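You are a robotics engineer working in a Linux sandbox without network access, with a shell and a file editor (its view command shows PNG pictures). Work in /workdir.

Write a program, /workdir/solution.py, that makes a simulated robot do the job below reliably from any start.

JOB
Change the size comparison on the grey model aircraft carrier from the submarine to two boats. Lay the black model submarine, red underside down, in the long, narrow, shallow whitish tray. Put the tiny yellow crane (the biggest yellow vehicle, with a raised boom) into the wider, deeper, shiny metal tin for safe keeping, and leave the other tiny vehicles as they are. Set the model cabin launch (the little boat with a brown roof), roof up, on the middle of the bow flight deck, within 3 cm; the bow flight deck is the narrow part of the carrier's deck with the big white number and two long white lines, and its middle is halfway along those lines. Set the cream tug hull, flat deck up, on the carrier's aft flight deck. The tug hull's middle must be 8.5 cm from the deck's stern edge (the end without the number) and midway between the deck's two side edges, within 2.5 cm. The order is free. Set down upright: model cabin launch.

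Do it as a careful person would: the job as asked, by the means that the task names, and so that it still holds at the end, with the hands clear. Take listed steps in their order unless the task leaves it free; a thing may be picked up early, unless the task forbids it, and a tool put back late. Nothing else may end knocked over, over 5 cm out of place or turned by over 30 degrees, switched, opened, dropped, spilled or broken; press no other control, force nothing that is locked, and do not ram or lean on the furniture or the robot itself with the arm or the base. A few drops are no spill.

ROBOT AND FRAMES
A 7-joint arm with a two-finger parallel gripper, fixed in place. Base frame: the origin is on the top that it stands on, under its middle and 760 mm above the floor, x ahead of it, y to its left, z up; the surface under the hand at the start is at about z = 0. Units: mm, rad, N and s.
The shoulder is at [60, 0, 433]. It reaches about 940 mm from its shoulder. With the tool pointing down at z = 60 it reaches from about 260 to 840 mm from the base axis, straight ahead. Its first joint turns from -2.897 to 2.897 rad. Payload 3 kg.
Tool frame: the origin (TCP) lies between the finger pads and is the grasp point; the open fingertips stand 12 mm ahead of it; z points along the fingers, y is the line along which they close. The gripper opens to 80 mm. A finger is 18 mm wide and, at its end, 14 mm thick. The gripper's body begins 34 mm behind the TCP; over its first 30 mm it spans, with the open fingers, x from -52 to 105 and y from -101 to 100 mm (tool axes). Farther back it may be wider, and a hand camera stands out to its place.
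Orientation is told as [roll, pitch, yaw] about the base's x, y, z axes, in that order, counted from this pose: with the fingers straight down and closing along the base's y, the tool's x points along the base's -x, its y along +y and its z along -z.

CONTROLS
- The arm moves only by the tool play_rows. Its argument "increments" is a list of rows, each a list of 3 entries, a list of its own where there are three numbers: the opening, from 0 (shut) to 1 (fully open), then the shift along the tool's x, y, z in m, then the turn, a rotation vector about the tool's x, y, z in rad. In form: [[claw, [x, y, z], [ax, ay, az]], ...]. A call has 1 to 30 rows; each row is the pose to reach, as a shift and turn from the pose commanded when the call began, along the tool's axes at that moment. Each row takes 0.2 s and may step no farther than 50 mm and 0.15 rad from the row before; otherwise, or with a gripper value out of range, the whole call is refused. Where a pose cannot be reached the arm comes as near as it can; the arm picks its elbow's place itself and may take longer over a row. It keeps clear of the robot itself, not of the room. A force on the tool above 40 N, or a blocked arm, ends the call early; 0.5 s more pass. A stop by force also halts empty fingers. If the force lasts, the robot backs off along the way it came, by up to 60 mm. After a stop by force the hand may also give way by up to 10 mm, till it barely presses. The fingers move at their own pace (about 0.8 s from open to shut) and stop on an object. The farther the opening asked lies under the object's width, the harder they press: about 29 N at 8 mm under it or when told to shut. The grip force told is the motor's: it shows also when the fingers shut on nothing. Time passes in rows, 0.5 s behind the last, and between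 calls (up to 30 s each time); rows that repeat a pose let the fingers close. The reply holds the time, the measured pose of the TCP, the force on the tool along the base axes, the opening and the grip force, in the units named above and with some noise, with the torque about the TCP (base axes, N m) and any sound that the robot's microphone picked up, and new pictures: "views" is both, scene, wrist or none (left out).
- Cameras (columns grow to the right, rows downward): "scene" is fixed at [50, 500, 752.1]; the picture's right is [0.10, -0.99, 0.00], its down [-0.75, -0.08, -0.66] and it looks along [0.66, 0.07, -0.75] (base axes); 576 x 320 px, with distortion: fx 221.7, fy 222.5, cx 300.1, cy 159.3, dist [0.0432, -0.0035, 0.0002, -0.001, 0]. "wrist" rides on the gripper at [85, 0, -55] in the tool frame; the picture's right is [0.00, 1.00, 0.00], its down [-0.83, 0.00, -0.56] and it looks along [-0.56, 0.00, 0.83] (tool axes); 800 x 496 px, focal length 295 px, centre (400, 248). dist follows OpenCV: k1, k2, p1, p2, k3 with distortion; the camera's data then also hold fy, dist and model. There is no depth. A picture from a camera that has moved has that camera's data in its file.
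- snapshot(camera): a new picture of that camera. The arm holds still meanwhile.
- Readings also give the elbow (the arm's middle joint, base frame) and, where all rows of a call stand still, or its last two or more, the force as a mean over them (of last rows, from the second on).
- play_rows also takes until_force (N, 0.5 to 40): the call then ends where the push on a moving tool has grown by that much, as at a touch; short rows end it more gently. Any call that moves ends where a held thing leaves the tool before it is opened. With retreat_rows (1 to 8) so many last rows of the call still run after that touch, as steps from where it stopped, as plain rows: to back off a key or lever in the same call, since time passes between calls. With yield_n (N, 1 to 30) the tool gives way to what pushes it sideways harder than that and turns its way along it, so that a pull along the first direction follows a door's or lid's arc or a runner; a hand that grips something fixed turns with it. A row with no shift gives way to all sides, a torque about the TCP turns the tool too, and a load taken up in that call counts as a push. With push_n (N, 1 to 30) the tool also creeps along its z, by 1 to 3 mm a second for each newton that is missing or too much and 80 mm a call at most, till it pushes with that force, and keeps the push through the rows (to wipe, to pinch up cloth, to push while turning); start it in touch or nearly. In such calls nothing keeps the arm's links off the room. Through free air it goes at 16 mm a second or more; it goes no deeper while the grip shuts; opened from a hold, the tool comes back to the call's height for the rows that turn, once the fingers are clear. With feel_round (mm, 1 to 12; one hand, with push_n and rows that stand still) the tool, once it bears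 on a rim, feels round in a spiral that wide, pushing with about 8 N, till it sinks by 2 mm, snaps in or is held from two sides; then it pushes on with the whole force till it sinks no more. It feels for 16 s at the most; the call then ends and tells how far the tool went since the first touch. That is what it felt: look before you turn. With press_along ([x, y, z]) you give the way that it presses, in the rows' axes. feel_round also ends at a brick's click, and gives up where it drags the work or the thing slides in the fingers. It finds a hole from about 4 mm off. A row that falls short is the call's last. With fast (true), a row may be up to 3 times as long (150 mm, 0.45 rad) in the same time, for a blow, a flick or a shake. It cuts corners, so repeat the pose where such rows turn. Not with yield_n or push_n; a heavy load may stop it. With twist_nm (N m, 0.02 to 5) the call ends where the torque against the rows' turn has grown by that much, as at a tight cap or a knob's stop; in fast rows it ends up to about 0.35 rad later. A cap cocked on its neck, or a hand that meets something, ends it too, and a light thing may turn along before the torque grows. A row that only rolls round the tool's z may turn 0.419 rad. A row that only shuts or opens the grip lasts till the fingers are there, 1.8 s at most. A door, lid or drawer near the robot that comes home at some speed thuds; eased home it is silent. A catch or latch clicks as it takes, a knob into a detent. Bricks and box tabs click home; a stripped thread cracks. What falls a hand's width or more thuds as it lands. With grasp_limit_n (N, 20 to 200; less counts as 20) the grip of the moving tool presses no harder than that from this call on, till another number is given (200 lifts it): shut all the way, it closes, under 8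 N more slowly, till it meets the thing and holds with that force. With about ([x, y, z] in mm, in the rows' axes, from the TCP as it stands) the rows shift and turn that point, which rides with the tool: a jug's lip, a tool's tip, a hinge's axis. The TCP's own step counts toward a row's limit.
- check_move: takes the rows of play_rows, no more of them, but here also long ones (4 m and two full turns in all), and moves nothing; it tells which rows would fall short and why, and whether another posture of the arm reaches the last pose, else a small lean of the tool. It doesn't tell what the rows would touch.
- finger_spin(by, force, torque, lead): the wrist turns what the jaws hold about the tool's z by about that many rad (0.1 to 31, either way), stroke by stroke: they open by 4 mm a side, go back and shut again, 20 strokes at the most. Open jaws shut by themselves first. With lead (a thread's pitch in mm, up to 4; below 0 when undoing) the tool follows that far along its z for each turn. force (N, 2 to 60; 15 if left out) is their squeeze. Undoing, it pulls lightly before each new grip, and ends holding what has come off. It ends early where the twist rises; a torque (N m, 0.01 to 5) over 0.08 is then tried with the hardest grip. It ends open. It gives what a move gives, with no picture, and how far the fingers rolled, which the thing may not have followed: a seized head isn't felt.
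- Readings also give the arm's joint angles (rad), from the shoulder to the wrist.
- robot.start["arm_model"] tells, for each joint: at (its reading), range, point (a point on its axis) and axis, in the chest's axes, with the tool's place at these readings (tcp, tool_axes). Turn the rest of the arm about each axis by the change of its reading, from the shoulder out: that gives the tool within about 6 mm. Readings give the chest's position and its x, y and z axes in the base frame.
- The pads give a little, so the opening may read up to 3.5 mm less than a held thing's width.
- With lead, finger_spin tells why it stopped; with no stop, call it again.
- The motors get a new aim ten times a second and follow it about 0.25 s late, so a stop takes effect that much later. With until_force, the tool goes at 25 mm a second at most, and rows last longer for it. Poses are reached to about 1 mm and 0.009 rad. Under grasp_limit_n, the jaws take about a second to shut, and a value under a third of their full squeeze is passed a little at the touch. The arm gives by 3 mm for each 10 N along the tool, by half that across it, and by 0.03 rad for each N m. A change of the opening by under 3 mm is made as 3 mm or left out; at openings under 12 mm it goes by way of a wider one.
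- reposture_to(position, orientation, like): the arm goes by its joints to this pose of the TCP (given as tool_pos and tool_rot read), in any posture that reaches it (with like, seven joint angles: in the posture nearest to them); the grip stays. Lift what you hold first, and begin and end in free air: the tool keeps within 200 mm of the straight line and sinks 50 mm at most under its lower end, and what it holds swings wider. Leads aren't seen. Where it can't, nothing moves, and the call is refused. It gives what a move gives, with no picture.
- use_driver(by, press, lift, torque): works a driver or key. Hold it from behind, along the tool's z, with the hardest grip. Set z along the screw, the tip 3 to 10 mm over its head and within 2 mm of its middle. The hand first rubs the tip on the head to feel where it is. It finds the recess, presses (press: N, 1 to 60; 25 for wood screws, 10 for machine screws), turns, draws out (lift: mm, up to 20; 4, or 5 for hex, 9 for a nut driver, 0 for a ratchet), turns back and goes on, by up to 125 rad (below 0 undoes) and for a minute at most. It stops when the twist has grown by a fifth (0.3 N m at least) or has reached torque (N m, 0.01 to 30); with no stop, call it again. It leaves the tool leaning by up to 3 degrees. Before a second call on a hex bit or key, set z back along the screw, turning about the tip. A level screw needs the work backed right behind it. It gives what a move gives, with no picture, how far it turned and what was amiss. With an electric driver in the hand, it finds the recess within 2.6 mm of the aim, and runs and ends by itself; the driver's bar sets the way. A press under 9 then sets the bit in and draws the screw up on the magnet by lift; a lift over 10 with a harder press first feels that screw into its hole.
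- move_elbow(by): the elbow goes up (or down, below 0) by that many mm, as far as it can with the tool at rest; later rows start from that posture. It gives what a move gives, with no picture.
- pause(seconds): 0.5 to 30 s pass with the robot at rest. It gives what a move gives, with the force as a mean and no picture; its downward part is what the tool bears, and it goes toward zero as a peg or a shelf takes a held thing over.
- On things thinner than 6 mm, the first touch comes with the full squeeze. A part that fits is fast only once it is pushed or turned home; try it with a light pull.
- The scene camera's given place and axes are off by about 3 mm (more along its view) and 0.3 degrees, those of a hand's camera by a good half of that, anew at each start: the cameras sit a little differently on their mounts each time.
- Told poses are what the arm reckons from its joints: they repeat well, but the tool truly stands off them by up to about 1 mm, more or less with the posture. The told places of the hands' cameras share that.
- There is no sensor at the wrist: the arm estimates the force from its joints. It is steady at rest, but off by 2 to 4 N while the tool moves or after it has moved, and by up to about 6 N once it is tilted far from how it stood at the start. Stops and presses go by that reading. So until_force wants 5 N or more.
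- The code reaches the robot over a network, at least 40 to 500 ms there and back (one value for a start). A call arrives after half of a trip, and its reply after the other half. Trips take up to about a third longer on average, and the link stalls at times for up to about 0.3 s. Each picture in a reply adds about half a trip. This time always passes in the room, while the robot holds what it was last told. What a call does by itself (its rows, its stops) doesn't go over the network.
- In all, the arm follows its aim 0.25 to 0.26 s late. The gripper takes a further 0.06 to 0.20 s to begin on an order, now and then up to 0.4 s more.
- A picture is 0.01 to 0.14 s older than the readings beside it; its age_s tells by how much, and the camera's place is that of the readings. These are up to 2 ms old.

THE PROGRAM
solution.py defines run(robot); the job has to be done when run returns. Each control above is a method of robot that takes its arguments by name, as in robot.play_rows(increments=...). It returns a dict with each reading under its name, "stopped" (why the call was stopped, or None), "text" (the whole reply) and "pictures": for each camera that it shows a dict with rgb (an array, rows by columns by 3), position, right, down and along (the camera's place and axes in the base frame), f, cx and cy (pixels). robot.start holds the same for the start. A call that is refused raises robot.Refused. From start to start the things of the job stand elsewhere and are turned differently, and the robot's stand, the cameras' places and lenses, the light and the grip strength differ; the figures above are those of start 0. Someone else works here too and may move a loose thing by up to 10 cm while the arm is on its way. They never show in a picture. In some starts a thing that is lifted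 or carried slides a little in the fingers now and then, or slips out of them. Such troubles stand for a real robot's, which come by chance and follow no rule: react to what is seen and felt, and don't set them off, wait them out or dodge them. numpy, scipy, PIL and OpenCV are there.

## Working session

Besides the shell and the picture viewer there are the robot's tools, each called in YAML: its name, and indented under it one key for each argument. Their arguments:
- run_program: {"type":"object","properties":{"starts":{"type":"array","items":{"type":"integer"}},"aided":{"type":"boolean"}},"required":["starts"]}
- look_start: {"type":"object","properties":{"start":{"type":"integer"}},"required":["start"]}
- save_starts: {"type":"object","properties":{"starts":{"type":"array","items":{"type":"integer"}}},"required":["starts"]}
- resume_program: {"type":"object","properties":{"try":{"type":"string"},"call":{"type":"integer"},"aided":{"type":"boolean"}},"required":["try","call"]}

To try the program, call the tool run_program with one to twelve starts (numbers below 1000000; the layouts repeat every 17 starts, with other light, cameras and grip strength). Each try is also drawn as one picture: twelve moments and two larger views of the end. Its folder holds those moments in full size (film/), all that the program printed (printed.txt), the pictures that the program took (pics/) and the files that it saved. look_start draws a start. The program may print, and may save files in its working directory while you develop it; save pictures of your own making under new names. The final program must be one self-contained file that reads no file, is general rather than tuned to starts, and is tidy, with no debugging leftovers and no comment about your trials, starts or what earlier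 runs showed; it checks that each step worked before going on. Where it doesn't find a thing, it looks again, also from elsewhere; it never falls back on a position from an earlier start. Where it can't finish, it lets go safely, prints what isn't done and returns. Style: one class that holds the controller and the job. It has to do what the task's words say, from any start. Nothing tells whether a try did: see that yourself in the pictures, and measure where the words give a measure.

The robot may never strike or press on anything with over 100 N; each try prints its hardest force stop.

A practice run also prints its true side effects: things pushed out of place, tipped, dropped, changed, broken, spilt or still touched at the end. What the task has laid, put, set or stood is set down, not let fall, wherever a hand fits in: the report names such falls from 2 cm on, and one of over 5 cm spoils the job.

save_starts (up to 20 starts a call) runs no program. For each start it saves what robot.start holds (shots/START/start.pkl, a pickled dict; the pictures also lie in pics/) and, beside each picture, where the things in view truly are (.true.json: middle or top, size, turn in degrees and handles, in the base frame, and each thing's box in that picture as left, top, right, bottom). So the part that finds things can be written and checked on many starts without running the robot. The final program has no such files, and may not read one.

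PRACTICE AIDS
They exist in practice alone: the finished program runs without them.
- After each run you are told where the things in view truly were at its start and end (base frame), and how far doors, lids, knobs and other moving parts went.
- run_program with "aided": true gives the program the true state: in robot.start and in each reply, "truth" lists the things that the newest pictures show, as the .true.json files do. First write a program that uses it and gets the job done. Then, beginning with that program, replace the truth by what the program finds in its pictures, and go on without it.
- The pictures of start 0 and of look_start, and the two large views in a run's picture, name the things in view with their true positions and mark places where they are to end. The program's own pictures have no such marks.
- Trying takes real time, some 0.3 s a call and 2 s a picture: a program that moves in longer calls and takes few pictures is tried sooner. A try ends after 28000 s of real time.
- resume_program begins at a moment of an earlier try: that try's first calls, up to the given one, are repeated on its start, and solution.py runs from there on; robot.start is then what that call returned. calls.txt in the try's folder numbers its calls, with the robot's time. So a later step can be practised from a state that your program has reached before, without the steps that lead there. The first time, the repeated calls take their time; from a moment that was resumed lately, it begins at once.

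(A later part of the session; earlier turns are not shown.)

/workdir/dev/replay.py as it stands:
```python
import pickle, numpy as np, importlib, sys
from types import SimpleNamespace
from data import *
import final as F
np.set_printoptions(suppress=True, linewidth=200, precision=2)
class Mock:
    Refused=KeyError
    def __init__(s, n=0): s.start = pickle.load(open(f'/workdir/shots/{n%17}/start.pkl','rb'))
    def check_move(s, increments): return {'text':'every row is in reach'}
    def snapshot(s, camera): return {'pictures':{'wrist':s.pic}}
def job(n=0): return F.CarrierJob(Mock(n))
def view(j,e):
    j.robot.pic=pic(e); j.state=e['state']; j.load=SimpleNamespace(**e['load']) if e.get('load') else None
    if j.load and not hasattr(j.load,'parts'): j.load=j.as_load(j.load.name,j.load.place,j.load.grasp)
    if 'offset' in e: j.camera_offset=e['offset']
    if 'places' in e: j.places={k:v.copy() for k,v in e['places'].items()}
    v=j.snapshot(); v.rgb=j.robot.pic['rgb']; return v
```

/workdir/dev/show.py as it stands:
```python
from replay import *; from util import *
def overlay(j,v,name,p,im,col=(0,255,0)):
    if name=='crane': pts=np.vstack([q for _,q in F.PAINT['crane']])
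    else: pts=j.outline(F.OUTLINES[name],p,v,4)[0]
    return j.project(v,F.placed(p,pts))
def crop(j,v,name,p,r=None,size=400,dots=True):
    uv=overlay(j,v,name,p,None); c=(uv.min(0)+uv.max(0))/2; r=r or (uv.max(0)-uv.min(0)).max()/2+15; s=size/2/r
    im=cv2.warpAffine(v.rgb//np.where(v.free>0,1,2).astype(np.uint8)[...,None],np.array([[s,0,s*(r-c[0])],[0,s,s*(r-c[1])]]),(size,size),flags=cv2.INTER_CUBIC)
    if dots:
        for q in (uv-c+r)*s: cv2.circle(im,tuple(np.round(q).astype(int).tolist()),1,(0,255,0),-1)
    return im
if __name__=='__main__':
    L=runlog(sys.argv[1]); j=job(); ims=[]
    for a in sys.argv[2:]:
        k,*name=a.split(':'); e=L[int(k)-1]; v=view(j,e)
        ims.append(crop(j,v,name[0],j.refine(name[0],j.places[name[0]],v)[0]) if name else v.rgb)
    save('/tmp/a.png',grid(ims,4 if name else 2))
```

```bash
cd /workdir/runs; grep -h "search.*submarine" 010_*/say.txt | awk '$5<0.66' | cut -c1-160; grep "search.*submarine 1 0.[45]" 010_*/say.txt | cut -c1-50; grep -h "track.*tray" 010_start{13,30,6}/say.txt | cut -c1-100;  grep -h "release" 010_start6/say.txt | head -1; cd ../dev; python show.py 010_start6 9:submarine 12:submarine 13:submarine 14:submarine; cp /tmp/a.png /tmp/b.png; python show.py 010_start30 15:crane 16:crane 17:crane 22:crane;  cp /tmp/a.png /tmp/c.png; python - <<'E'
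import cv2,numpy as np
cv2.imwrite('/tmp/a.png',np.vstack([cv2.imread('/tmp/b.png'),cv2.imread('/tmp/c.png')]))
E
```

```text
  58.6 search#10 submarine 1 0.55 [648.44 222.3   82.     1.55] err [-0.6 -3.5  4. ] 1° tilt 27 rival ['0.34', '0.04'] cpu 3.0
  28.7 search#5 submarine 1 0.57 [620.12 213.78  82.     1.63] err [-1.3 -1.1  0. ] 0° tilt 0 rival ['0.07', '0.07'] cpu 3.5
  33.0 search#5 submarine 1 0.46 [ 553.45 -323.     82.      0.84] err [-2.5 -0.2  0. ] 0° tilt 0 rival ['0.19', '0.10'] cpu 3.5
010_start1/say.txt:  58.6 search#10 submarine 1 0.
010_start15/say.txt:  28.7 search#5 submarine 1 0.
010_start30/say.txt:  33.0 search#5 submarine 1 0.
  64.1 track#11 tray True 0.95 d 0.7 err [-0.3  0.9  0. ] 0° tilt None
  81.9 track#12 tray True 0.77 d 0.7 err [-0.9  0.6  0. ] 0° tilt None
 210.0 track#34 tray True 0.75 d 0.0 err [-0.9  0.7  0. ] 0° tilt None
  67.8 track#11 tray True 0.91 d 1.4 err [ 0.2 -0.5  0. ] 0° tilt None
  85.9 track#12 tray True 0.93 d 1.3 err [-1.8 -0.2  0. ] 0° tilt None
 245.1 track#39 tray True 0.93 d 0.1 err [-1.8 -0.2  0. ] 0° tilt None
 106.5 track#20 tray True 0.95 d 1.6 err [1.5 0.3 0. ] 179° tilt None
 119.9 track#21 tray True 0.80 d 0.7 err [0.9 0.5 0. ] 179° tilt None
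 238.1 track#43 tray True 0.71 d 0.3 err [0.9 0.3 0. ] 179° tilt None
 112.7 release [310.3 214.2  23.1  -0.    0.5   1.6] w 17.4 F [1.3, -0.9, 1.9]
```

View /tmp/a.png

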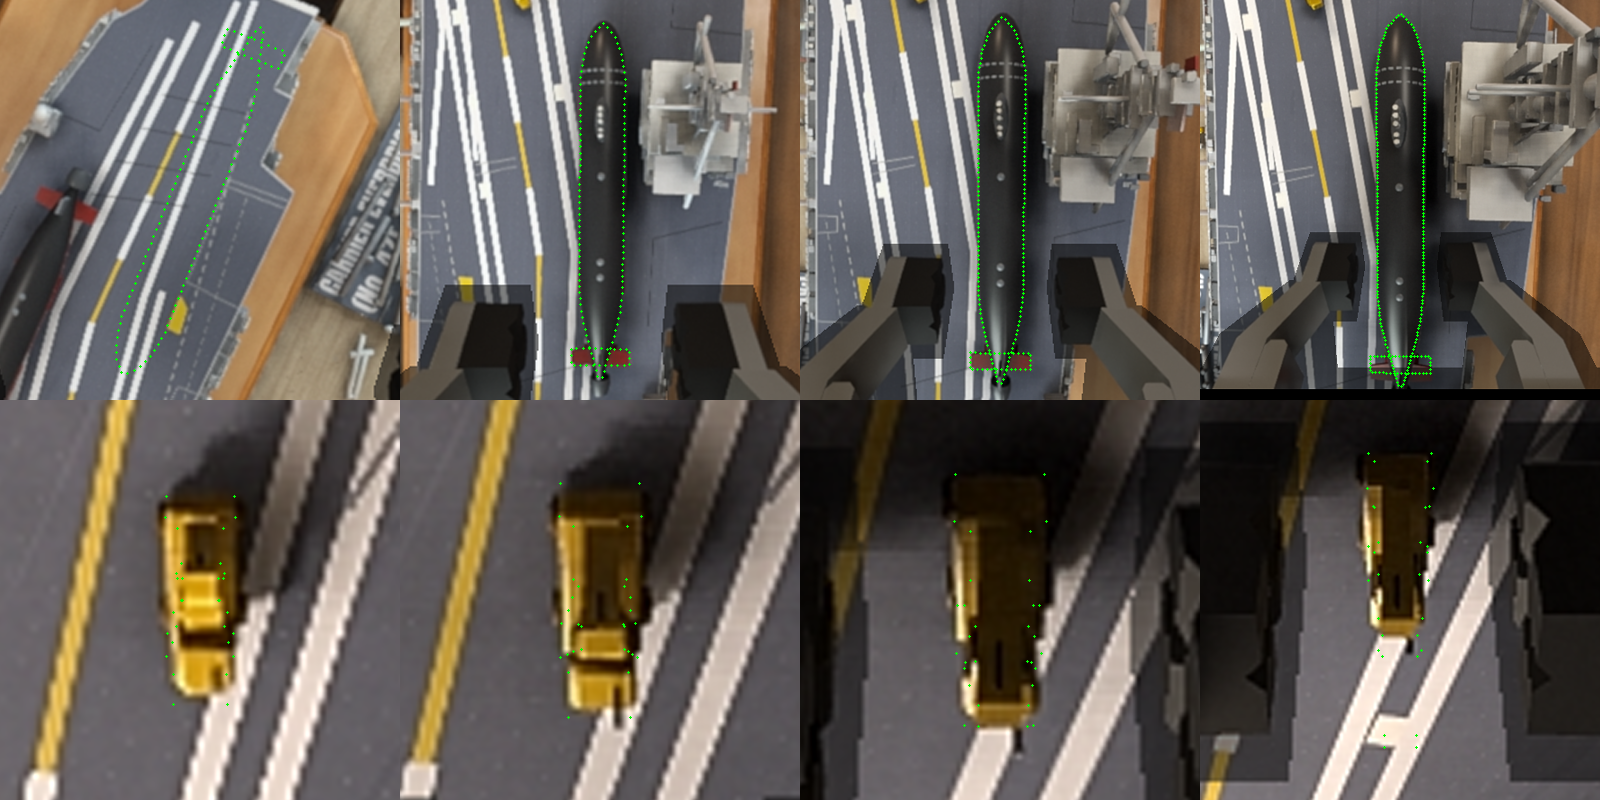

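```bash
cd /workdir/dev; ls; wc -l final.py; sed -n 1,420p final.py
```

```text
aided.py
base.py
cal.py
data.py
eyes.py
final.py
kin.py
mc.py
mk.sh
ov1.py
ov2.py
ov3.py
plantest.py
plantest_mock.py
pt2.py
r1.py
r2.py
r3.py
r4.py
r5.py
r6.py
replay.py
show.py
summ.py
t1.py
t2.py
t3.py
t4.py
t5.py
t6.py
util.py
v1.py
wrap.py
1032 final.py
"""Changes the size comparison on a model aircraft carrier.

The submarine goes into the tray, the crane into the tin, the launch onto the bow deck and the tug hull onto the aft
deck. All things are found in the wrist camera's pictures, by models of their outlines and colours.

Units are mm, rad and N. A thing's place is [x, y, z of its underside, heading]; the carrier's z is that of its deck.
A tool pose is [x, y, z, roll, pitch, heading].
"""
from collections import namedtuple
from types import SimpleNamespace

import cv2
import numpy as np
from numpy.linalg import norm
from scipy.ndimage import maximum_filter
from scipy.spatial.transform import Rotation


def wrap(angle):
    return (angle + np.pi) % (2 * np.pi) - np.pi


def turn_z(angle):
    c, s = np.cos(angle), np.sin(angle)
    return np.array([[c, -s, 0], [s, c, 0], [0, 0, 1.0]])


def placed(place, points):
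    """Points given in a thing's own frame, in the base frame."""
    return np.asarray(points, float) @ turn_z(place[3]).T + place[:3]


def within(place, point):
    """A point of the base frame, in a thing's own frame."""
    return (point[:3] - place[:3]) @ turn_z(place[3])


def attitude(pose):
    """The tool's axes, as columns."""
    return Rotation.from_euler('xyz', pose[3:]).as_matrix() * [-1, 1, -1]


def box(x0, x1, y0, y1, z0, z1):
    return np.array([[x, y, z] for x in (x0, x1) for y in (y0, y1) for z in (z0, z1)], float)


def skin(boxes, step):
    """Points all over the faces of boxes."""
    points = []
    for b in boxes:
        ticks = [np.linspace(lo, hi, int(np.ceil((hi - lo) / step)) + 1) for lo, hi in zip(b[0::2], b[1::2])]
        grid = np.stack(np.meshgrid(*ticks), -1).reshape(-1, 3)
        points.append(grid[((grid == b[0::2]) | (grid == b[1::2])).any(1)])
    return np.vstack(points)


def rim(half_length, half_width, radius, z):
    return np.array([[sx * (half_length - radius + radius * np.cos(a)), sy * (half_width - radius + radius * np.sin(a)), z]
                     for sx in (1, -1) for sy in (1, -1) for a in np.radians([0, 30, 60, 90])])


def stripe(x0, y0, x1, y1, width):
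    side = np.array([y0 - y1, x1 - x0, 0]) / np.hypot(x1 - x0, y1 - y0) * width / 2
    return np.array([end + sign * side for end in ([x0, y0, 0], [x1, y1, 0]) for sign in (1, -1)])


TARGETS = {'submarine': 'tray', 'crane': 'tin', 'launch': 'carrier', 'tug': 'carrier'}
UP = np.array([0, 0, 1.0, 0, 0, 0])

# The hand, in tool axes.
HAND = skin([(-21, 21, -101, 101, -60, -34), (-32, 32, -104, 104, -100, -60), (-53, -20, -17, 17, -78, -41),
             (68, 107, -15, 15, -80, -40), (30, 85, -7, 7, -105, -60), (-50, 50, -50, 50, -250, -100)], 6)
FINGER = skin([(-9, 9, 0, 14, -8, 12), (-10, 10, 4, 20, -20, -8), (-11, 11, 4, 27, -34, -20)], 3)
FINGER_SHADES = [box(-9, 10, -1, 16, -8, 13), np.vstack([box(-9, 10, 8, 17, -7, -6), box(-11, 12, 3, 29, -40, -22)])]
FINGER_SEAMS = [np.linspace((9, 49.45, 10), (9, 49.7, -4), 14), np.linspace((7, 48, -5.7), (-7, 48, -5.7), 14)]
FINGERTIP = 12.0
CAMERA_AT = np.array([85.0, 0.0, -55.0])
CAMERA_AXES = np.array([[0.0, 1.0, 0.0], [-0.827, 0.0, -0.562], [-0.562, 0.0, 0.827]])
CAMERA_PLUMB = 0.597  # the tool's pitch at which the camera looks straight down

# The things, each in its own frame with x toward the bow.
DECK_Z, FLOOR_Z, CLUTTER_Z = 82.0, 4.0, 32.0  # flight deck; inside of tray and tin; odds and ends on the bench
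DECK = np.float32([(x, y, 0) for x, y in [
    (-279, 30), (-276, -28), (-250, -36), (-240, -43), (-200, -52), (-157, -54), (-155, -77), (103, -85), (148, -49),
    (285, -37), (285, -5), (267, -1), (120, 18), (106, 60), (58, 62), (18, 52), (-208, 52), (-213, 35), (-243, 30)]])
DECK_LINES = [(102, 5.4, 229, 3.3, 3.8), (104, -41, 245, -30.1, 3.8), (-253, -12.2, -125, -13, 3.2),
              (-125, -13, 104, 28.9, 3.4), (-242, -18.7, -125, -21.7, 3.2), (-125, -21.3, 107, 23.5, 3.4),
              (-268, 0, -126, 1.3, 3), (-126, 1.3, 100, 46, 3), (-118, 21, 55, 49.4, 3.2),
              (-122, 26.6, -50, 38.3, 3.2), (-98, 48, -45, 44.3, 3), (-277.5, 30, -275, -27, 3)]
DECK_PATCHES = np.array([(-124, -31), (-143, 32)])  # yellow paint, not vehicles
DECK_GOALS = {'launch': np.array([173.0, -16.0, 0]),  # halfway along the two bow lines
              'tug': np.array([-276.0 + 85, -1.0, 0])}  # 85 mm from the stern edge, midway between the sides
HULL_RADIUS = 8.8
HULL = np.array([[x, r * np.cos(a), HULL_RADIUS + r * np.sin(a)] for a in np.arange(24) * np.pi / 12 for x, r in [
    (-68, 1), (-59, 3.2), (-49, 6), (-41, 7.8), (-32, 8.8), (55, 8.8), (63, 7.5), (70, 4.8), (75, 0.5)]])
TUG_EDGE = np.array([[x, side * y, z] for side in (1, -1) for x, y, z in [
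    (-51, 5, 14), (-46, 9, 14), (-40, 13.5, 14), (-32, 16.8, 14), (-22, 18, 14), (20, 18, 14), (30, 16.8, 15),
    (40, 12.3, 17), (47, 6, 19), (50.5, 0, 20),
    (-50, 5, 0), (-45, 9.5, 0), (-38, 13, 0), (-22, 16, 0), (20, 16, 0), (35, 10, 0), (44, 1, 0)]])

# Room that things take up: boxes as (x from, x to, y from, y to, top).
SOLIDS = {
    'stand': [(-240, 143, -135, 222, 100)],
    'carrier': [(-275, 305, -125, 100, -52), (-283, 287, -88, 66, 0), (-110, 62, 60, 90, 0), (-94, -49, -68, -37, 38),
                (-94, -54, -60, -38, 52), (-100, -37, -55, -49, 56), (-84, -50, -55, -49, 72), (-74, -61, -57, -47, 88),
                (-70, -64, -70, -34, 80), (116, 128, -82, -71, 35), (-196, -184, -54, -43, 17)],
    'vehicle': [(-5, 14, -5, 5, 13)],
    'submarine': [(-75, 75, -9, 9, 18), (-64, -55, -12, 12, 22), (30, 49, -4, 4, 34)],
    'crane': [(-9, 10, -4, 4, 21)],
    'launch': [(-31, 31, -10, 10, 12), (-12, 12, -8, 8, 22), (-7, 7, -2, 2, 31)],
    'tug': [(-50, 50, -18, 18, 20)],
    'tray': [(-90, 90, -28, 28, 14)],
    'tin': [(-65, 65, -45, 45, 28)],
}

# Tints are weights of the logarithms of red, green and blue; 'any' stands for an edge of whatever colour.
TINTS = {'bright': (1 / 3, 1 / 3, 1 / 3), 'dark': (-1 / 3, -1 / 3, -1 / 3), 'blue': (-1, 0, 1), 'red': (1, -1, 0),
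         'yellow': (0.3, 0.7, -1), 'any': (0, 0, 0)}
OUTLINES = {
    'deck': [('blue', DECK)],
    'carrier': [('bright', stripe(*line)) for line in DECK_LINES],
    'tray': [('bright', rim(90, 28, 7, 14))],
    'tin': [('any', rim(65, 45, 10, 28))],
    'tug': [('bright', TUG_EDGE)],
    'launch': [('red', box(-12, 12, -7.5, 7.5, 22, 22))],
    'submarine': [('dark', HULL), ('red', box(-63, -56, -12, 12, HULL_RADIUS, HULL_RADIUS))],
}
PAINT = {
    'submarine': [('dark', HULL[HULL[:, 2] > HULL_RADIUS - 0.01]), ('red', HULL[HULL[:, 2] < HULL_RADIUS + 0.01]),
                  ('red', box(-62, -57, 4, 11, 8.3, 9.3)), ('red', box(-62, -57, -11, -4, 8.3, 9.3)),
                  ('dark', box(30, 43, -1.8, 1.8, 17.6, 25)), ('bright', box(30.5, 41, -0.8, 0.8, 25, 34))],
    'crane': [('yellow', box(-7, 7, -3, 3, 1, 5)), ('yellow', box(-9.5, -3, -2.4, 2.4, 4, 9)),
              ('yellow', box(1, 6, -2, 2, 5, 13)),
              ('yellow', np.vstack([box(3.5, 7, -1.6, 1.6, 13, 13), box(7.5, 9.5, -1.4, 1.4, 20, 20)]))],
}

# How to look for a thing: from how far, with what grain of the search, and the least scores that count as
# having found it anew and as having seen it again where it was.
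Sight = namedtuple('Sight', 'distance grain found seen')
SIGHTS = {'carrier': Sight(300, 7, 0.55, 0.5), 'tray': Sight(240, 2, 0.62, 0.4), 'tin': Sight(240, 2, 0.58, 0.4),
          'submarine': Sight(210, 2, 0.46, 0.36), 'crane': Sight(190, 0.7, 0.55, 0.3),
          'launch': Sight(220, 1.8, 0.62, 0.42), 'tug': Sight(230, 2.5, 0.68, 0.45)}

# Ways to take a thing: where along it, turned by how much, the fingertips' height, the opening, and how unwelcome.
Grip = namedtuple('Grip', 'along turn tip opening cost')
GRIPS = {
    'submarine': [Grip(along, 0, 4.5, opening, cost + extra) for opening, extra in ((34, 0), (26, 14))
                  for along, cost in ((6, 0), (-16, 6), (18, 6), (-26, 16), (-36, 30))],
    'crane': [Grip(-1, turn, tip, 19 * abs(np.sin(turn)) + 7 * abs(np.cos(turn)) + slack,
                   4 * abs(turn) + 18 * abs(np.sin(2 * turn)) + extra)
              for turn in np.radians(np.arange(-75, 91, 15))
              for tip, slack, extra in ((2.5, 16, 0), (2.5, 7, 14), (8, 7, 40))],
    'launch': [Grip(0, 0, 2.5, 36, 0), Grip(0, 0, 2.5, 29, 8), Grip(-10, 0, 2.5, 29, 16), Grip(10, 0, 2.5, 29, 16),
               Grip(0, np.pi / 2, 15.5, 34, 60)],
    'tug': [Grip(along, 0, 2.5, opening, cost + extra) for opening, extra in ((54, 0), (45, 10))
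            for along, cost in ((0, 0), (-14, 6), (12, 6))],
}
WIDTHS = {'submarine': (13, 21), 'crane': (2, 23), 'launch': (14, 26), 'tug': (30, 39)}
PITCHES = np.radians([0, 10, -10, 18, -18, 25, -25, 30, 35, 40, 45, 50])


class CarrierJob:
    """Controls the arm and does the job. RuntimeError tells of a step to try anew, LookupError of a thing not found."""

    def __init__(self, robot):
        self.robot = robot
        self.state = robot.start
        model, chest = robot.start['arm_model'], np.array(robot.start['chest position'])
        self.joints_at, self.joint_range = np.array(model['at']), np.array(model['range'])
        self.joint_points, self.joint_axes = np.array(model['point']) + chest, np.array(model['axis'])
        self.tool_at = np.array(model['tcp']) + chest
        self.tool_axes = Rotation.from_matrix(np.array(model['tool_axes']).T).as_matrix()
        self.centre = self.joint_points[1, :2]
        self.opening = 80.0
        self.camera_offset = np.zeros(3)
        self.overview = []
        self.view = None
        self.places = {'stand': np.zeros(4)}
        self.vehicles = []
        self.submarine_roll = 0.0
        self.load = None
        self.blocked_grips = set()
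        self.missed = set()

    # ------------------------------------------------------------------------------------------ the arm's reach

    def azimuth(self, point):
        return np.arctan2(point[1] - self.centre[1], point[0] - self.centre[0])

    def pose(self, point, roll, pitch, heading):
        """A tool pose with its heading counted within the wrist's range, so that turns go the possible way round."""
        middle = self.azimuth(point) + np.pi / 4
        return np.r_[point[:3], roll, pitch, middle + wrap(heading - middle)]

    def here(self):
        return self.pose(self.state['tool_pos'], *self.state['tool_rot'])

    def forward(self, joints):
        """The tool's position and axes, and the joints' points and axes, at these joint angles."""
        turn, shift, points, axes = np.eye(3), np.zeros(3), [], []
        turns = Rotation.from_rotvec(self.joint_axes * (joints - self.joints_at)[:, None]).as_matrix()
        for point, axis, own in zip(self.joint_points, self.joint_axes, turns):
            points.append(turn @ point + shift)
            axes.append(turn @ axis)
            shift, turn = shift + turn @ (point - own @ point), turn @ own
        return turn @ self.tool_at + shift, turn @ self.tool_axes, np.array(points), np.array(axes)

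    def posture(self, pose, swivel=0.0):
        """Joint angles that reach a pose with the elbow up, or None."""
        azimuth, wanted, moving = self.azimuth(pose), attitude(pose), [0, 1, 3, 4, 5, 6]
        joints = np.array([azimuth - 0.6 * swivel, 0.6, swivel, 1.8, 0, 0.7, azimuth - pose[5]])
        for _ in range(25):
            tool, turn, points, axes = self.forward(joints)
            error = np.r_[pose[:3] - tool, 300 * Rotation.from_matrix(wanted @ turn.T).as_rotvec()]
            if norm(error) < 1:
                return joints
            slope = np.vstack([np.cross(axes, tool - points).T, 300 * axes.T])[:, moving]
            step = np.linalg.solve(slope.T @ slope + 60 * np.eye(6), slope.T @ error)
            joints[moving] += step * min(1, 0.4 / np.abs(step).max())
        return None

    def strain(self, pose):
        """A cost that grows as a pose brings the joints near their limits; infinite where it is out of reach."""
        least = np.inf
        for swivel in (0.0, 0.7, -0.7):
            joints = self.posture(pose, swivel)
            if joints is not None:
                room = np.minimum(joints - self.joint_range[:, 0], self.joint_range[:, 1] - joints)
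                room[3:5] = min(room[3] + 0.15, joints[3] - 0.72), 1.5 - abs(joints[4])
                if room.min() > 0:
                    least = min(least, 150 * np.sum(np.maximum(0.3 - room, 0) ** 1.5) + 6 * abs(swivel))
            if least < 8 or (joints is None and norm(pose[:2] - self.centre) > 600):
                break
        return least

    # ------------------------------------------------------------------------------------------ the room

    def relief(self, margin, without=(), ground=0.0):
        """A height map of the known things, each grown by a margin, in cells of 2 mm."""
        things = [(name, place) for name, place in self.places.items() if name not in without]
        things += [('vehicle', place) for place in self.vehicles]
        solids = [(place[2] + solid[4], place, solid) for name, place in things for solid in SOLIDS[name]]
        relief = np.full((1100, 1100), ground, np.float32)
        for top, place, (x0, x1, y0, y1, _) in sorted(solids, key=lambda solid: solid[0]):
            corners = placed(place, box(x0 - margin, x1 + margin, y0 - margin, y1 + margin, 0, 0)[[0, 2, 6, 4]])
            cv2.fillConvexPoly(relief, np.int32(np.round((corners[:, :2] + 1100) * 8)), float(max(top, ground)), shift=4)
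        return relief

    @staticmethod
    def heights(relief, points):
        cells = np.clip(np.round((points[:, :2] + 1100) / 2).astype(int), 0, 1099)
        return relief[cells[:, 1], cells[:, 0]]

    def clearance(self, relief, pose, points):
        """How far the tool may sink from a pose until one of these points of it meets the relief."""
        points = points @ attitude(pose).T + pose[:3]
        return np.min(points[:, 2] - self.heights(relief, points))

    @staticmethod
    def fingers(opening):
        one = FINGER + [0, opening / 2, 0]
        return np.vstack([one, one * [1, -1, 1]])

    def covers(self, name, point):
        """Whether a point lies over the base of a known thing."""
        if name not in self.places:
            return False
        x, y, _ = within(self.places[name], point)
        x0, x1, y0, y1, _ = SOLIDS[name][0]
        return x0 < x < x1 and y0 < y < y1

    def support(self, point):
        """The height of the deck, the bench or a floor at a point; not a number on the carrier's plinth."""
        if self.covers('carrier', point):
            on_deck = cv2.pointPolygonTest(DECK[:, :2].copy(), within(self.places['carrier'], point)[:2].tolist(), True)
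            return DECK_Z if on_deck > -3 else np.nan
        return FLOOR_Z if self.covers('tray', point) or self.covers('tin', point) else 0.0

    def sweep(self, corners):
        """Close poses from corner to corner, in arcs round the arm's base."""
        polar = np.array([np.r_[self.azimuth(pose), norm(pose[:2] - self.centre), pose[2:]] for pose in corners])
        legs = np.diff(corners, axis=0)
        along = np.r_[0, np.cumsum(np.maximum(norm(legs[:, :2], axis=1) / 10, norm(legs[:, 3:], axis=1) / 0.06) + 1e-6)]
        at = np.linspace(0, along[-1], int(along[-1]) + 2)
        path = np.stack([np.interp(at, along, column) for column in polar.T], 1)
        path[:, :2] = self.centre + path[:, 1:2] * np.c_[np.cos(path[:, 0]), np.sin(path[:, 0])]
        return path

    def drawn_in(self, pose, lean):
        """A pose moved to the arm's easy reach, with a share of its lean."""
        out = pose[:2] - self.centre
        return np.r_[self.centre + out * np.clip(norm(out), 470, 600) / norm(out), pose[2], pose[3:5] * lean, pose[5]]

    def route(self, start, end, load):
        """A way between two poses that is easy on the joints and keeps just clear above all things."""
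        relief = self.relief(12, [load.name] if load else [], CLUTTER_Z)
        fingers = self.fingers(max(self.opening, self.state['gripper_width'], 36))
        points = np.vstack([HAND, fingers] + (load.parts if load else []))
        ways = []
        for extra, lean in ((0, None), (4, 1), (10, 0)):
            between = [] if lean is None else [self.drawn_in(start, lean), self.drawn_in(end, lean)]
            path = self.sweep([start] + between + [end])
            z = path[:, 2]
            z += [max((12 if load else 25) - self.clearance(relief, pose, points), 0) for pose in path]
            i = 0
            while i < len(z) - 1:  # stretch the heights taut over their peaks
                j = i + 1 + np.argmax((z[i + 1:] - z[i]) / np.arange(1, len(z) - i))
                z[i:j + 1] = np.linspace(z[i], z[j], j - i + 1)
                i = j
            ways.append((extra + max([min(self.strain(pose), 100) for pose in path[3:-2:4]], default=0), path))
            if ways[-1][0] < 10:
                break
        return [start, *min(ways, key=lambda way: way[0])[1], end]

    # ------------------------------------------------------------------------------------------ motion

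    @staticmethod
    def paced(corners, step):
        """One pose for each row along the corners, with a half step at both ends."""
        legs = np.diff(corners, axis=0)
        along = np.r_[0, np.cumsum(np.maximum(norm(legs[:, :3], axis=1) / step, norm(legs[:, 3:], axis=1) / 0.105) + 1e-9)]
        count = int(np.ceil(along[-1]))
        at = np.r_[np.arange(count) + 0.5, count] * along[-1] / count
        return list(np.stack([np.interp(at, along, column) for column in np.transpose(corners)], 1))

    def rows(self, poses):
        now = self.here()
        axes, rows, turn = attitude(now), [], np.zeros(3)
        for pose in poses:
            short_way = Rotation.from_matrix(axes.T @ attitude(pose)).as_rotvec()
            long_way = short_way * (1 - 2 * np.pi / max(norm(short_way), 1e-6))
            turn = long_way if norm(long_way - turn) < norm(short_way - turn) - 1 else short_way
            rows.append([self.opening / 80, ((pose[:3] - now[:3]) @ axes / 1000).tolist(), turn.tolist()])
        return rows

    def in_reach(self, poses):
        some = np.unique(np.linspace(0, len(poses) - 1, 30).round().astype(int))
        return 'every row is in reach' in self.robot.check_move(increments=self.rows([poses[i] for i in some]))['text']

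    def arrived(self, pose):
        off = self.here() - pose
        return norm(off[:3]) < 8 and np.abs(wrap(off[3:])).max() < 0.06

    def play(self, poses, **options):
        """Goes through the poses; tells whether it came to the last one without a stop."""
        for first in range(0, len(poses), 26):
            part = poses[first:first + 26]
            self.state = self.robot.play_rows(increments=self.rows(part), **options)
            if self.load and not self.holds():
                name, self.load = self.load.name, None
                self.places[name] = np.r_[self.here()[:2], np.nan_to_num(self.support(self.here())), self.places[name][3]]
                raise RuntimeError('it slipped out of the fingers')
            if self.state['stopped'] or not self.arrived(part[-1]):
                return False
        return True

    def holds(self):
        return WIDTHS[self.load.name][0] / 2 < self.state['gripper_width'] and 'left the tool' not in str(self.state['stopped'])

    def shift(self, pose, step, **options):
        return self.play(self.paced([self.here(), pose], step), **options)

    def rise(self, height):
        return self.shift(self.here() + height * UP, 12)

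    def travel(self, pose):
        if self.play(self.paced(self.route(self.here(), pose, self.load), 30 if self.load else 42)):
            return
        if not self.state['stopped'] and not self.load:
            self.unwind(pose)
        if not self.arrived(pose):
            raise RuntimeError('the arm did not get there')

    def unwind(self, pose):
        """Comes to a pose by way of a change of posture, made high above all things."""
        self.rise(max(330 - self.here()[2], 0))
        above = pose + max(330 - pose[2], 0) * UP
        joints = self.posture(above)
        if joints is not None and self.here()[2] > 280:
            self.state = self.robot.reposture_to(position=above[:3].tolist(), orientation=wrap(above[3:]).tolist(),
                                                 like=joints.tolist())
            self.play(self.paced(self.route(self.here(), pose, None), 42))

    def set_opening(self, opening, **options):
        self.opening = min(opening, 80.0)
        self.state = self.robot.play_rows(increments=[[self.opening / 80, [0, 0, 0], [0, 0, 0]]] * 2, **options)

    # ------------------------------------------------------------------------------------------ pictures

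    def snapshot(self):
        """A new view from the wrist camera: log colours, the camera's place, and the pixels that the hand leaves free."""
        picture = self.robot.snapshot(camera='wrist')['pictures']['wrist']
        axes = np.array([picture['right'], picture['down'], picture['along']], float)
        view = SimpleNamespace(log=cv2.GaussianBlur(np.log(np.float32(picture['rgb']) + 25), (0, 0), 0.7),
                               eye=np.array(picture['position']) + axes.T @ CAMERA_AXES @ self.camera_offset,
                               axes=axes, f=picture['f'], middle=np.array([picture['cx'], picture['cy']]) - 0.5)
        free = np.zeros(view.log.shape[:2], np.uint8)
        free[2:-22, 2:-2] = 1
        shades = [(shade + [0, self.state['gripper_width'] / 2, 0]) * [1, side, 1]
                  for shade in FINGER_SHADES for side in (1, -1)]
        for shade in shades + (self.load.parts if self.load else []):
            pixels = self.project(self.from_tool(view, self.camera_offset), shade)
            cv2.fillConvexPoly(free, cv2.convexHull(np.int32(pixels.round())), 0)
        view.free = cv2.erode(free, np.ones((5, 5), np.uint8))
        self.view = view
        return view

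    @staticmethod
    def from_tool(view, offset):
        """The same view in the tool's frame."""
        return SimpleNamespace(**{**vars(view), 'eye': CAMERA_AT + offset, 'axes': CAMERA_AXES})

    @staticmethod
    def project(view, points):
        rays = (points - view.eye) @ view.axes.T
        return rays[..., :2] / np.maximum(rays[..., 2:], 1.0) * view.f + view.middle

    @staticmethod
    def sample(image, pixels):
        values = cv2.remap(image, np.float32(pixels).reshape(-1, *pixels.shape[-2:]), None, cv2.INTER_LINEAR)
```

```bash
cd /workdir/dev; sed -n 420,740p final.py
```

```text
        values = cv2.remap(image, np.float32(pixels).reshape(-1, *pixels.shape[-2:]), None, cv2.INTER_LINEAR)
        return values.reshape(pixels.shape[:-1] + image.shape[2:])

    def rectified(self, view, low, shape, grain, z):
        """The view's log colours and free pixels as seen from straight above, on the level z."""
        ys, xs = np.mgrid[:shape[0], :shape[1]] * grain
        pixels = np.float32(self.project(view, np.stack([xs + low[0], ys + low[1], np.full(shape, z)], -1)))
        log = cv2.GaussianBlur(view.log, (0, 0), max(0.5 * grain * view.f / max(view.eye[2] - z, 50), 0.3))
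        free = cv2.remap(view.free, pixels, None, cv2.INTER_NEAREST)
        return cv2.remap(log, pixels, None, cv2.INTER_LINEAR), cv2.erode(free, np.ones((3, 3), np.uint8))

    def edges_near(self, view, pixels, normals, tints, reach):
        """How far along each normal the likeliest edge of that tint lies, and its strength from 0 to 1."""
        steps = np.arange(-reach - 1, reach + 1.01, 0.5)
        profile = self.sample(view.log, pixels[:, None] + steps[:, None] * normals[:, None])
        drop = profile[:, :-2] - profile[:, 2:]
        drop = np.einsum('nsc,nc->ns', drop, tints) if tints.any() else np.sqrt(np.mean(drop ** 2, 2))
        peak = (drop[:, 1:-1] >= drop[:, :-2]) & (drop[:, 1:-1] >= drop[:, 2:])
        merit = peak * np.sqrt(np.maximum(drop[:, 1:-1], 0)) * np.exp(-0.5 * (steps[2:-2] / reach) ** 2)
        best = merit.argmax(1) + 1
        before, top, after = (drop[np.arange(len(best)), best + k] for k in (-1, 0, 1))
        between = np.clip(0.5 * (before - after) / np.minimum(before - 2 * top + after, -1e-6), -0.5, 0.5)
        return steps[best + 1] + 0.5 * between, (merit.max(1) > 0) * top ** 2 / (top ** 2 + 0.025 ** 2)

    @staticmethod
    def robust_step(slope, gaps, strength, reach):
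        """The change of the unknowns that closes most of the gaps to the edges."""
        step = np.zeros(slope.shape[1])
        for scale in (1, 0.6, 0.35, 0.3):
            weight = strength / (1 + ((gaps - slope @ step) / (scale * reach)) ** 2) ** 2
            step = np.linalg.solve(slope.T @ (slope * weight[:, None]) + 0.02 * np.eye(len(step)), slope.T @ (weight * gaps))
        return step

    def camera_offset_in(self, view):
        """How far the camera sits off its told place, from the seams of the fully open fingers."""
        points = np.vstack([seam * [1, side, 1] for seam in FINGER_SEAMS for side in (1, -1)])
        offset = np.zeros(3)
        for reach in (24, 12, 5, 3):
            own = self.from_tool(view, offset)
            pixels = self.project(own, points)
            runs = (pixels[13::14] - pixels[::14]) * [[1], [-1], [1], [-1]]
            normals = np.repeat(runs[:, ::-1] * [1, -1] / norm(runs, axis=1)[:, None], 14, 0)
            gaps, strength = self.edges_near(own, pixels, normals, np.tile(TINTS['dark'], (len(points), 1)), reach)
            slope = np.stack([((self.project(own, points - nudge) - pixels) * normals).sum(1) * 10
                              for nudge in 0.1 * np.eye(3)], 1)
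            offset += self.robust_step(slope, gaps, strength, reach)
        return offset

    # ------------------------------------------------------------------------------------------ models in pictures

    def outline(self, parts, place, view, gap):
        """Points along the parts' outlines in a view, with their outward normals in pixels and their tints."""
        found = []
        for tint, corners in parts:
            pixels = np.float32(self.project(view, placed(place, corners)))
            order = np.arange(len(DECK)) if corners is DECK else cv2.convexHull(pixels, returnPoints=False)[:, 0]
            if cv2.contourArea(pixels[order], oriented=True) < 0:
                order = order[::-1]
            order = np.r_[order, order[0]]
            runs = np.diff(pixels[order], axis=0)
            lengths = norm(runs, axis=1) + 1e-6
            along = np.r_[0, np.cumsum(lengths)]
            count = int(np.clip(along[-1] / gap, 12, 400))
            at = (np.arange(count) + 0.5) * along[-1] / count
            side = np.searchsorted(along, at) - 1
            points = np.stack([np.interp(at, along, column) for column in corners[order].T], 1)
            found.append(np.c_[points, runs[side, ::-1] * [1, -1] / lengths[side, None], np.tile(TINTS[tint], (count, 1))])
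        return np.split(np.vstack(found), [3, 5], axis=1)

    def fit_outline(self, parts, place, view, reaches):
        """Moves an outline onto the edges in a view; gives its place and the share of it that lies on edges."""
        nudges = np.array([[1, 0, 0, 0], [0, 1, 0, 0], [0, 0, 0, 0.02]])
        zoom = np.clip(200 / norm(view.eye - place[:3]), 1, 3)
        for reach in reaches:
            points, normals, tints = self.outline(parts, place, view, 3)
            pixels = self.project(view, placed(place, points))
            slope = np.stack([((self.project(view, placed(place + 0.1 * nudge, points)) - pixels) * normals).sum(1)
                              for nudge in nudges], 1) * 10 / zoom
            gaps, strength = self.edges_near(view, pixels, normals * zoom, tints, reach)
            seen = self.sample(view.free, pixels)
            step = self.robust_step(slope, gaps, strength * seen, reach)
            place = place + step @ nudges
        on_edge = strength * seen * np.exp(-0.5 * ((gaps - slope @ step) / 0.8) ** 2)
        return place, on_edge.sum() / max(seen.sum(), min(0.6 * len(seen), 150))

    def template(self, name):
        """Points of a thing, the evidence wanted at each as a complex number, and how often that turns in one turn."""
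        if name == 'submarine':
            body, planes = skin([(-40, 70, -5, 5, 9, 9)], 4), box(-61, -58, -7, 7, 9, 9)
            return np.vstack([body, planes]), np.repeat([0.6 / len(body), 0.4j / len(planes)], [len(body), len(planes)]), 0
        above = SimpleNamespace(eye=np.array([0, 0, 1e5]), axes=np.diag([1, 1, -1]), f=1e5 / SIGHTS[name].grain, middle=0)
        points, normals, _ = self.outline(OUTLINES['deck' if name == 'carrier' else name], np.zeros(4), above, 1)
        spin = 2 if name in ('tray', 'tin') else 1
        return points, (normals @ [1, 1j]) ** spin / len(points), spin

    @staticmethod
    def evidence(name, log):
        """What each pixel tells for a template: darkness and redness for the submarine, else the edges' direction."""
        if name == 'submarine':
            contrast = log - cv2.medianBlur(np.uint8(log * 44), 31) / np.float32(44)
            red = cv2.dilate(contrast @ np.float32(TINTS['red']), np.ones((3, 3)))
            return np.tanh(contrast @ np.float32(TINTS['dark']) / 0.4) + 1j * np.tanh(red / 0.3)
        dy, dx = np.gradient(cv2.GaussianBlur(log, (0, 0), 0.7), axis=(0, 1))
        if name in ('tray', 'tin'):  # squaring doubles the angle, so that the side of an edge doesn't count
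            edges = np.mean((dx + 1j * dy) ** 2, 2)
            return edges / (np.abs(edges) + 0.04 ** 2)
        edges = -(dx + 1j * dy) @ np.float32(TINTS[OUTLINES['deck' if name == 'carrier' else name][0][0]])
        return edges / np.hypot(np.abs(edges), 0.04)

    def rough_places(self, name, views, low, high, z):
        """Places on the level z where the views bear out a thing's template, as (score, place) with the best first."""
        grain, (points, wanted, spin) = SIGHTS[name].grain, self.template(name)
        shape = tuple(np.ceil((high - low) / grain).astype(int)[::-1])
        field, seen = np.zeros(shape, np.complex64), np.zeros(shape, np.float32)
        for view in views:
            log, free = self.rectified(view, low, shape, grain, z + np.median(points[:, 2]))
            field += free * self.evidence(name, log)
            seen += free
        field /= np.maximum(seen, 1)
        radius = int(norm(points[:, :2], axis=1).max() / grain) + 2
        span = np.pi if name in ('tray', 'tin', 'launch') else 2 * np.pi
        best, headings = np.zeros(shape, np.float32), np.zeros(shape)
        for heading in np.linspace(0, span, int(span * radius / 2) + 4, endpoint=False):
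            cells = np.round(points @ turn_z(heading).T / grain).astype(int) + radius
            kernel = np.zeros((2 * radius + 1,) * 2, np.complex64)
            np.add.at(kernel, (cells[:, 1], cells[:, 0]), wanted * np.exp(1j * spin * heading))
            score = sum(cv2.filter2D(part(field).copy(), -1, part(kernel).copy(), borderType=cv2.BORDER_CONSTANT)
                        for part in (np.real, np.imag))
            headings[score > best] = heading
            best = np.maximum(best, score)
        ys, xs = np.nonzero((best == maximum_filter(best, 7)) & (best > 0.25))
        return [(best[y, x], np.array([low[0] + x * grain, low[1] + y * grain, z, headings[y, x]]))
                for y, x in sorted(zip(ys, xs), key=lambda cell: -best[cell])]

    def yellow_spots(self, view, low, high, z):
        """Places of small yellow things on the level z."""
        grain = SIGHTS['crane'].grain
        log, free = self.rectified(view, low, tuple(((high - low) / grain).astype(int)[::-1]), grain, z + 6)
        yellow, red = log @ np.float32(TINTS['yellow']), log @ np.float32(TINTS['red'])
        mask = cv2.morphologyEx(np.uint8((yellow > 0.5) & (red < 0.3 * yellow) & (free > 0)), cv2.MORPH_OPEN, np.ones((5, 5)))
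        _, _, stats, middles = cv2.connectedComponentsWithStats(mask)
        return [np.r_[low + middle * grain, z, 0] for middle, area in zip(middles[1:], stats[1:, 4] * grain ** 2)
                if 15 < area < 600]

    def paint_match(self, name, place, view):
        """A function of place and roll: the area in mm2 where the thing's colours match the view, net, and its share."""
        half = 75 if name == 'submarine' else 20
        corners = self.project(view, placed(place, box(-half, half, -26, 26, 0, 34)))
        low = np.floor(corners.min(0))
        size = np.int32(2 * np.clip(corners.max(0) - low, 4, 500)).tolist()
        log, free = (cv2.warpAffine(image, np.c_[2 * np.eye(2), -2 * low], size) for image in (view.log, view.free))
        if not free.any():
            return lambda *_: (0.0, 0.0)
        if name == 'crane':
            yellow = log @ np.float32(TINTS['yellow'])
            fits, least = {'yellow': np.tanh((yellow - np.median(yellow[free > 0]) - 0.45) / 0.2)}, [80]
        else:
            axis = placed(place, np.linspace((-30, 0, HULL_RADIUS), (25, 0, HULL_RADIUS), 20))
            hull = np.median(self.sample(view.log, self.project(view, axis)), 0)
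            red = np.tanh((log @ np.float32(TINTS['red']) - min(hull @ TINTS['red'], 0.1) - 0.22) / 0.1)
            dark = np.tanh(((log - hull) @ np.float32(TINTS['dark']) + 0.45) / 0.15)
            fits, least = {'red': red, 'dark': np.minimum(dark, -red), 'bright': np.minimum(-dark, 0.5)}, [20, 300]
        layers = np.stack([0 * free, *fits.values()]) * free
        pixel_area = (norm(view.eye - place[:3]) / view.f / 2) ** 2
        pivot = np.array([0, 0, HULL_RADIUS])

        def match(at, roll=0.0):
            turn = Rotation.from_euler('x', roll).as_matrix()
            parts = [(tint, placed(at, (points - pivot) @ turn.T + pivot)) for tint, points in PAINT[name]]
            label = np.zeros(free.shape, np.uint8)
            for tint, points in sorted(parts, key=lambda part: -norm(part[1].mean(0) - view.eye)):
                hull_pixels = cv2.convexHull(np.int32(np.round((self.project(view, points) - low) * 32)))
                cv2.fillConvexPoly(label, hull_pixels, 1 + list(fits).index(tint), shift=4)
            ys, xs = np.nonzero(label)
            net, seen = (np.bincount(label[ys, xs], values, 3)[1:] * pixel_area
                         for values in (layers[label[ys, xs], ys, xs], free[ys, xs]))
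            return net.sum(), np.mean(net[:len(least)] / np.maximum(seen[:len(least)], least))
        return match

    def fit_crane(self, place, view):
        """Shifts and turns the crane's model until it covers the most yellow."""
        match = self.paint_match('crane', place, view)
        best = match(place)
        for size in (1, 0.5, 0.25):
            for _ in range(8):
                tries = [place + sign * size * step for step in np.diag([2, 2, 0, 0.3])[[0, 1, 3]] for sign in (1, -1)]
                result, nearby = max(((match(at), at) for at in tries), key=lambda found: found[0])
                if result <= best:
                    break
                best, place = result, nearby
        return place, best[1]

    def measure_roll(self, place, view, step):
        """The submarine's roll, from its sail and its red parts, and how well its colours match at that roll."""
        match = self.paint_match('submarine', place, view)
        (_, share), roll = max((match(place, roll), roll) for roll in np.radians(np.arange(-120, 121, step)))
        return roll, share

    def refine(self, name, place, view):
        """The best place for a thing near a guess, and its score from 0 to 1."""
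        if name == 'crane':
            return self.fit_crane(place, view)
        place, score = self.fit_outline(OUTLINES[name], place, view, (3, 2, 2) if name == 'carrier' else (6, 4, 3, 2, 2))
        if name == 'submarine':
            score *= np.clip(self.measure_roll(place, view, 20)[1] / 0.7, 0, 1)
        return place, score

    def variants(self, name, place, view):
        """Guesses to refine for one rough place, since lines and shadows lie close beside the true edges."""
        if name == 'carrier':
            place, _ = self.fit_outline(OUTLINES['deck'], place, view, (10, 6, 3, 2))
            offsets = [(0, side, turn) for side in (-8, -4, 0, 4, 8) for turn in (-0.02, 0, 0.02)]
        elif name == 'submarine':
            offsets = [(0, 60 * turn, turn) for turn in (-0.1, -0.05, 0, 0.05, 0.1)]
            offsets += [(along, side, flip) for along, side in ((-12, 0), (12, 0), (0, -5), (0, 5)) for flip in (0, np.pi)]
        else:
            offsets = [(0, 0, turn) for turn in np.linspace(0, 2 * np.pi, {'crane': 6, 'tug': 2}.get(name, 1), endpoint=False)]
        return [np.r_[placed(place, [along, side, 0]), place[3] + turn] for along, side, turn in offsets]

    def search(self, name, views, middle, half):
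        """Places round a middle where a thing may be, as (score, place) with the best first."""
        size = np.abs(SOLIDS[name][0][:2]).max()
        low, high = middle[:2] - half - size, middle[:2] + half + size
        rough = []
        for z in {'carrier': [DECK_Z], 'tray': [0.0], 'tin': [0.0]}.get(name, [0.0, DECK_Z]):
            if name == 'crane':
                peaks = [(0, spot) for view in views for spot in self.yellow_spots(view, low, high, z)]
            else:
                peaks = self.rough_places(name, views, low, high, z)
            peaks = [(score, place) for score, place in peaks if 150 < norm(place[:2] - self.centre) < 920]
            if name in TARGETS:
                peaks = [(score, np.r_[place[:2], self.support(place), place[3]]) for score, place in peaks
                         if abs(self.support(place) - z) <= FLOOR_Z]
            rough += peaks[:{'crane': 30, 'submarine': 3, 'carrier': 2}.get(name, 5)]
        found = []
        for rough_score, guess in rough:
            showing = [view for view in views if self.sample(view.free, self.project(view, guess[None, :3])).all()]
            fits = [self.refine(name, variant, view) for view in sorted(showing, key=lambda v: norm(v.eye - guess[:3]))[:2]
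                    for variant in self.variants(name, guess, view)]
            place, score = max(fits, key=lambda fit: fit[1], default=(guess, 0))
            found.append((score if name in ('crane', 'submarine', 'carrier') else (score + rough_score) / 2, place))
        return sorted(found, key=lambda match: -match[0])

    # ------------------------------------------------------------------------------------------ finding things

    def view_pose(self, point, distance, heading, pitch):
        axes = attitude([0, 0, 0, 0, pitch, heading])
        return self.pose(point[:3] - axes @ (CAMERA_AT + distance * CAMERA_AXES[2]), 0, pitch, heading)

    def go_and_look(self, pose):
        if not self.load:
            self.opening = 80.0
        self.travel(pose)
        if not self.load and self.state['gripper_width'] < 79:
            self.set_opening(80.0)
        return self.snapshot()

    def look_at(self, name, point, from_elsewhere):
        """A view of a place from as straight above as the arm allows, the carrier lying across the picture."""
        relief, now, options = self.relief(15, ground=CLUTTER_Z), self.here(), []
        for turn in np.radians([-45, 0, 45, 90, 135, 180]):
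            for pitch in (CAMERA_PLUMB, 0.4, 0.2, 0, -0.2):
                pose = self.view_pose(point, SIGHTS[name].distance, self.azimuth(point) + turn, pitch)
                pose[2] += max(25 - self.clearance(relief, pose, np.vstack([HAND, self.fingers(80)])), 0)
                swing = abs(pose[5] - now[5])
                cost = self.strain(pose) + 40 * (CAMERA_PLUMB - pitch) + 4 * swing + 60 * (from_elsewhere and swing < 0.7)
                options.append((cost + 30 * (name == 'carrier') * abs(np.cos(pose[5] - point[3])), pose))
        cost, pose = min(options, key=lambda option: option[0])
        if cost == np.inf:
            pose = self.view_pose(self.drawn_in(np.r_[point[:3], 0, 0, 0], 0), 400, self.azimuth(point), 0.2)
        return self.go_and_look(pose)

    def look_round(self, azimuths, turn):
        """Takes views of the whole bench from high above."""
        self.overview = []
        for azimuth in np.radians(azimuths):
            below = np.r_[self.centre + 540 * np.array([np.cos(azimuth), np.sin(azimuth)]), 0]
            self.overview.append(self.go_and_look(self.view_pose(below, 470, azimuth + turn, CAMERA_PLUMB)))

    def search_overview(self, name):
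        found = self.search(name, self.overview, np.array([480.0, 0]), np.array([400, 850]))
        return [place for score, place in found if score >= SIGHTS[name].seen]

    def search_deck(self, name):
        found = self.search(name, [self.view], self.places['carrier'], 280)
        return [place for score, place in found if score >= SIGHTS[name].seen and place[2] == DECK_Z]

    def guesses(self, name):
        """Places to look at for a thing, and whether from a new side: where it was, on the deck, then anywhere."""
        if name in self.places:
            yield self.places[name], False
            yield self.places[name], True
        if self.load:
            return
        if name in TARGETS:
            self.locate('carrier')
            yield from ((place, False) for place in self.search_deck(name)[:1])
        yield from ((place, False) for place in self.search_overview(name)[:2])
        self.look_round((100, 65, 30, -5, -40), np.pi / 4)
        yield from ((place, True) for place in self.search_overview(name)[:3])

    def locate(self, name):
        """Finds a thing and measures its place in a view that has it near the middle."""
        sight = SIGHTS[name]
        for guess, from_elsewhere in self.guesses(name):
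            for again in (False, True):
                view = self.look_at(name, guess, from_elsewhere and not again)
                score, place = (self.search(name, [view], guess, 130) + [(0, guess)])[0]
                centred, guess = norm(place[:3] - guess[:3]) < 40, place
                if centred and score >= sight.found:
                    self.note(name, place)
                    return
                if centred or score < sight.seen:
                    break
        raise LookupError(f'the {name} is nowhere to be seen')

    def note(self, name, place):
        """Keeps a thing's place, with what else the last view tells about handling it."""
        if name in TARGETS and name in self.places and norm(place[:3] - self.places[name][:3]) > 15:
            self.blocked_grips.clear()
            self.missed.discard(name)
```

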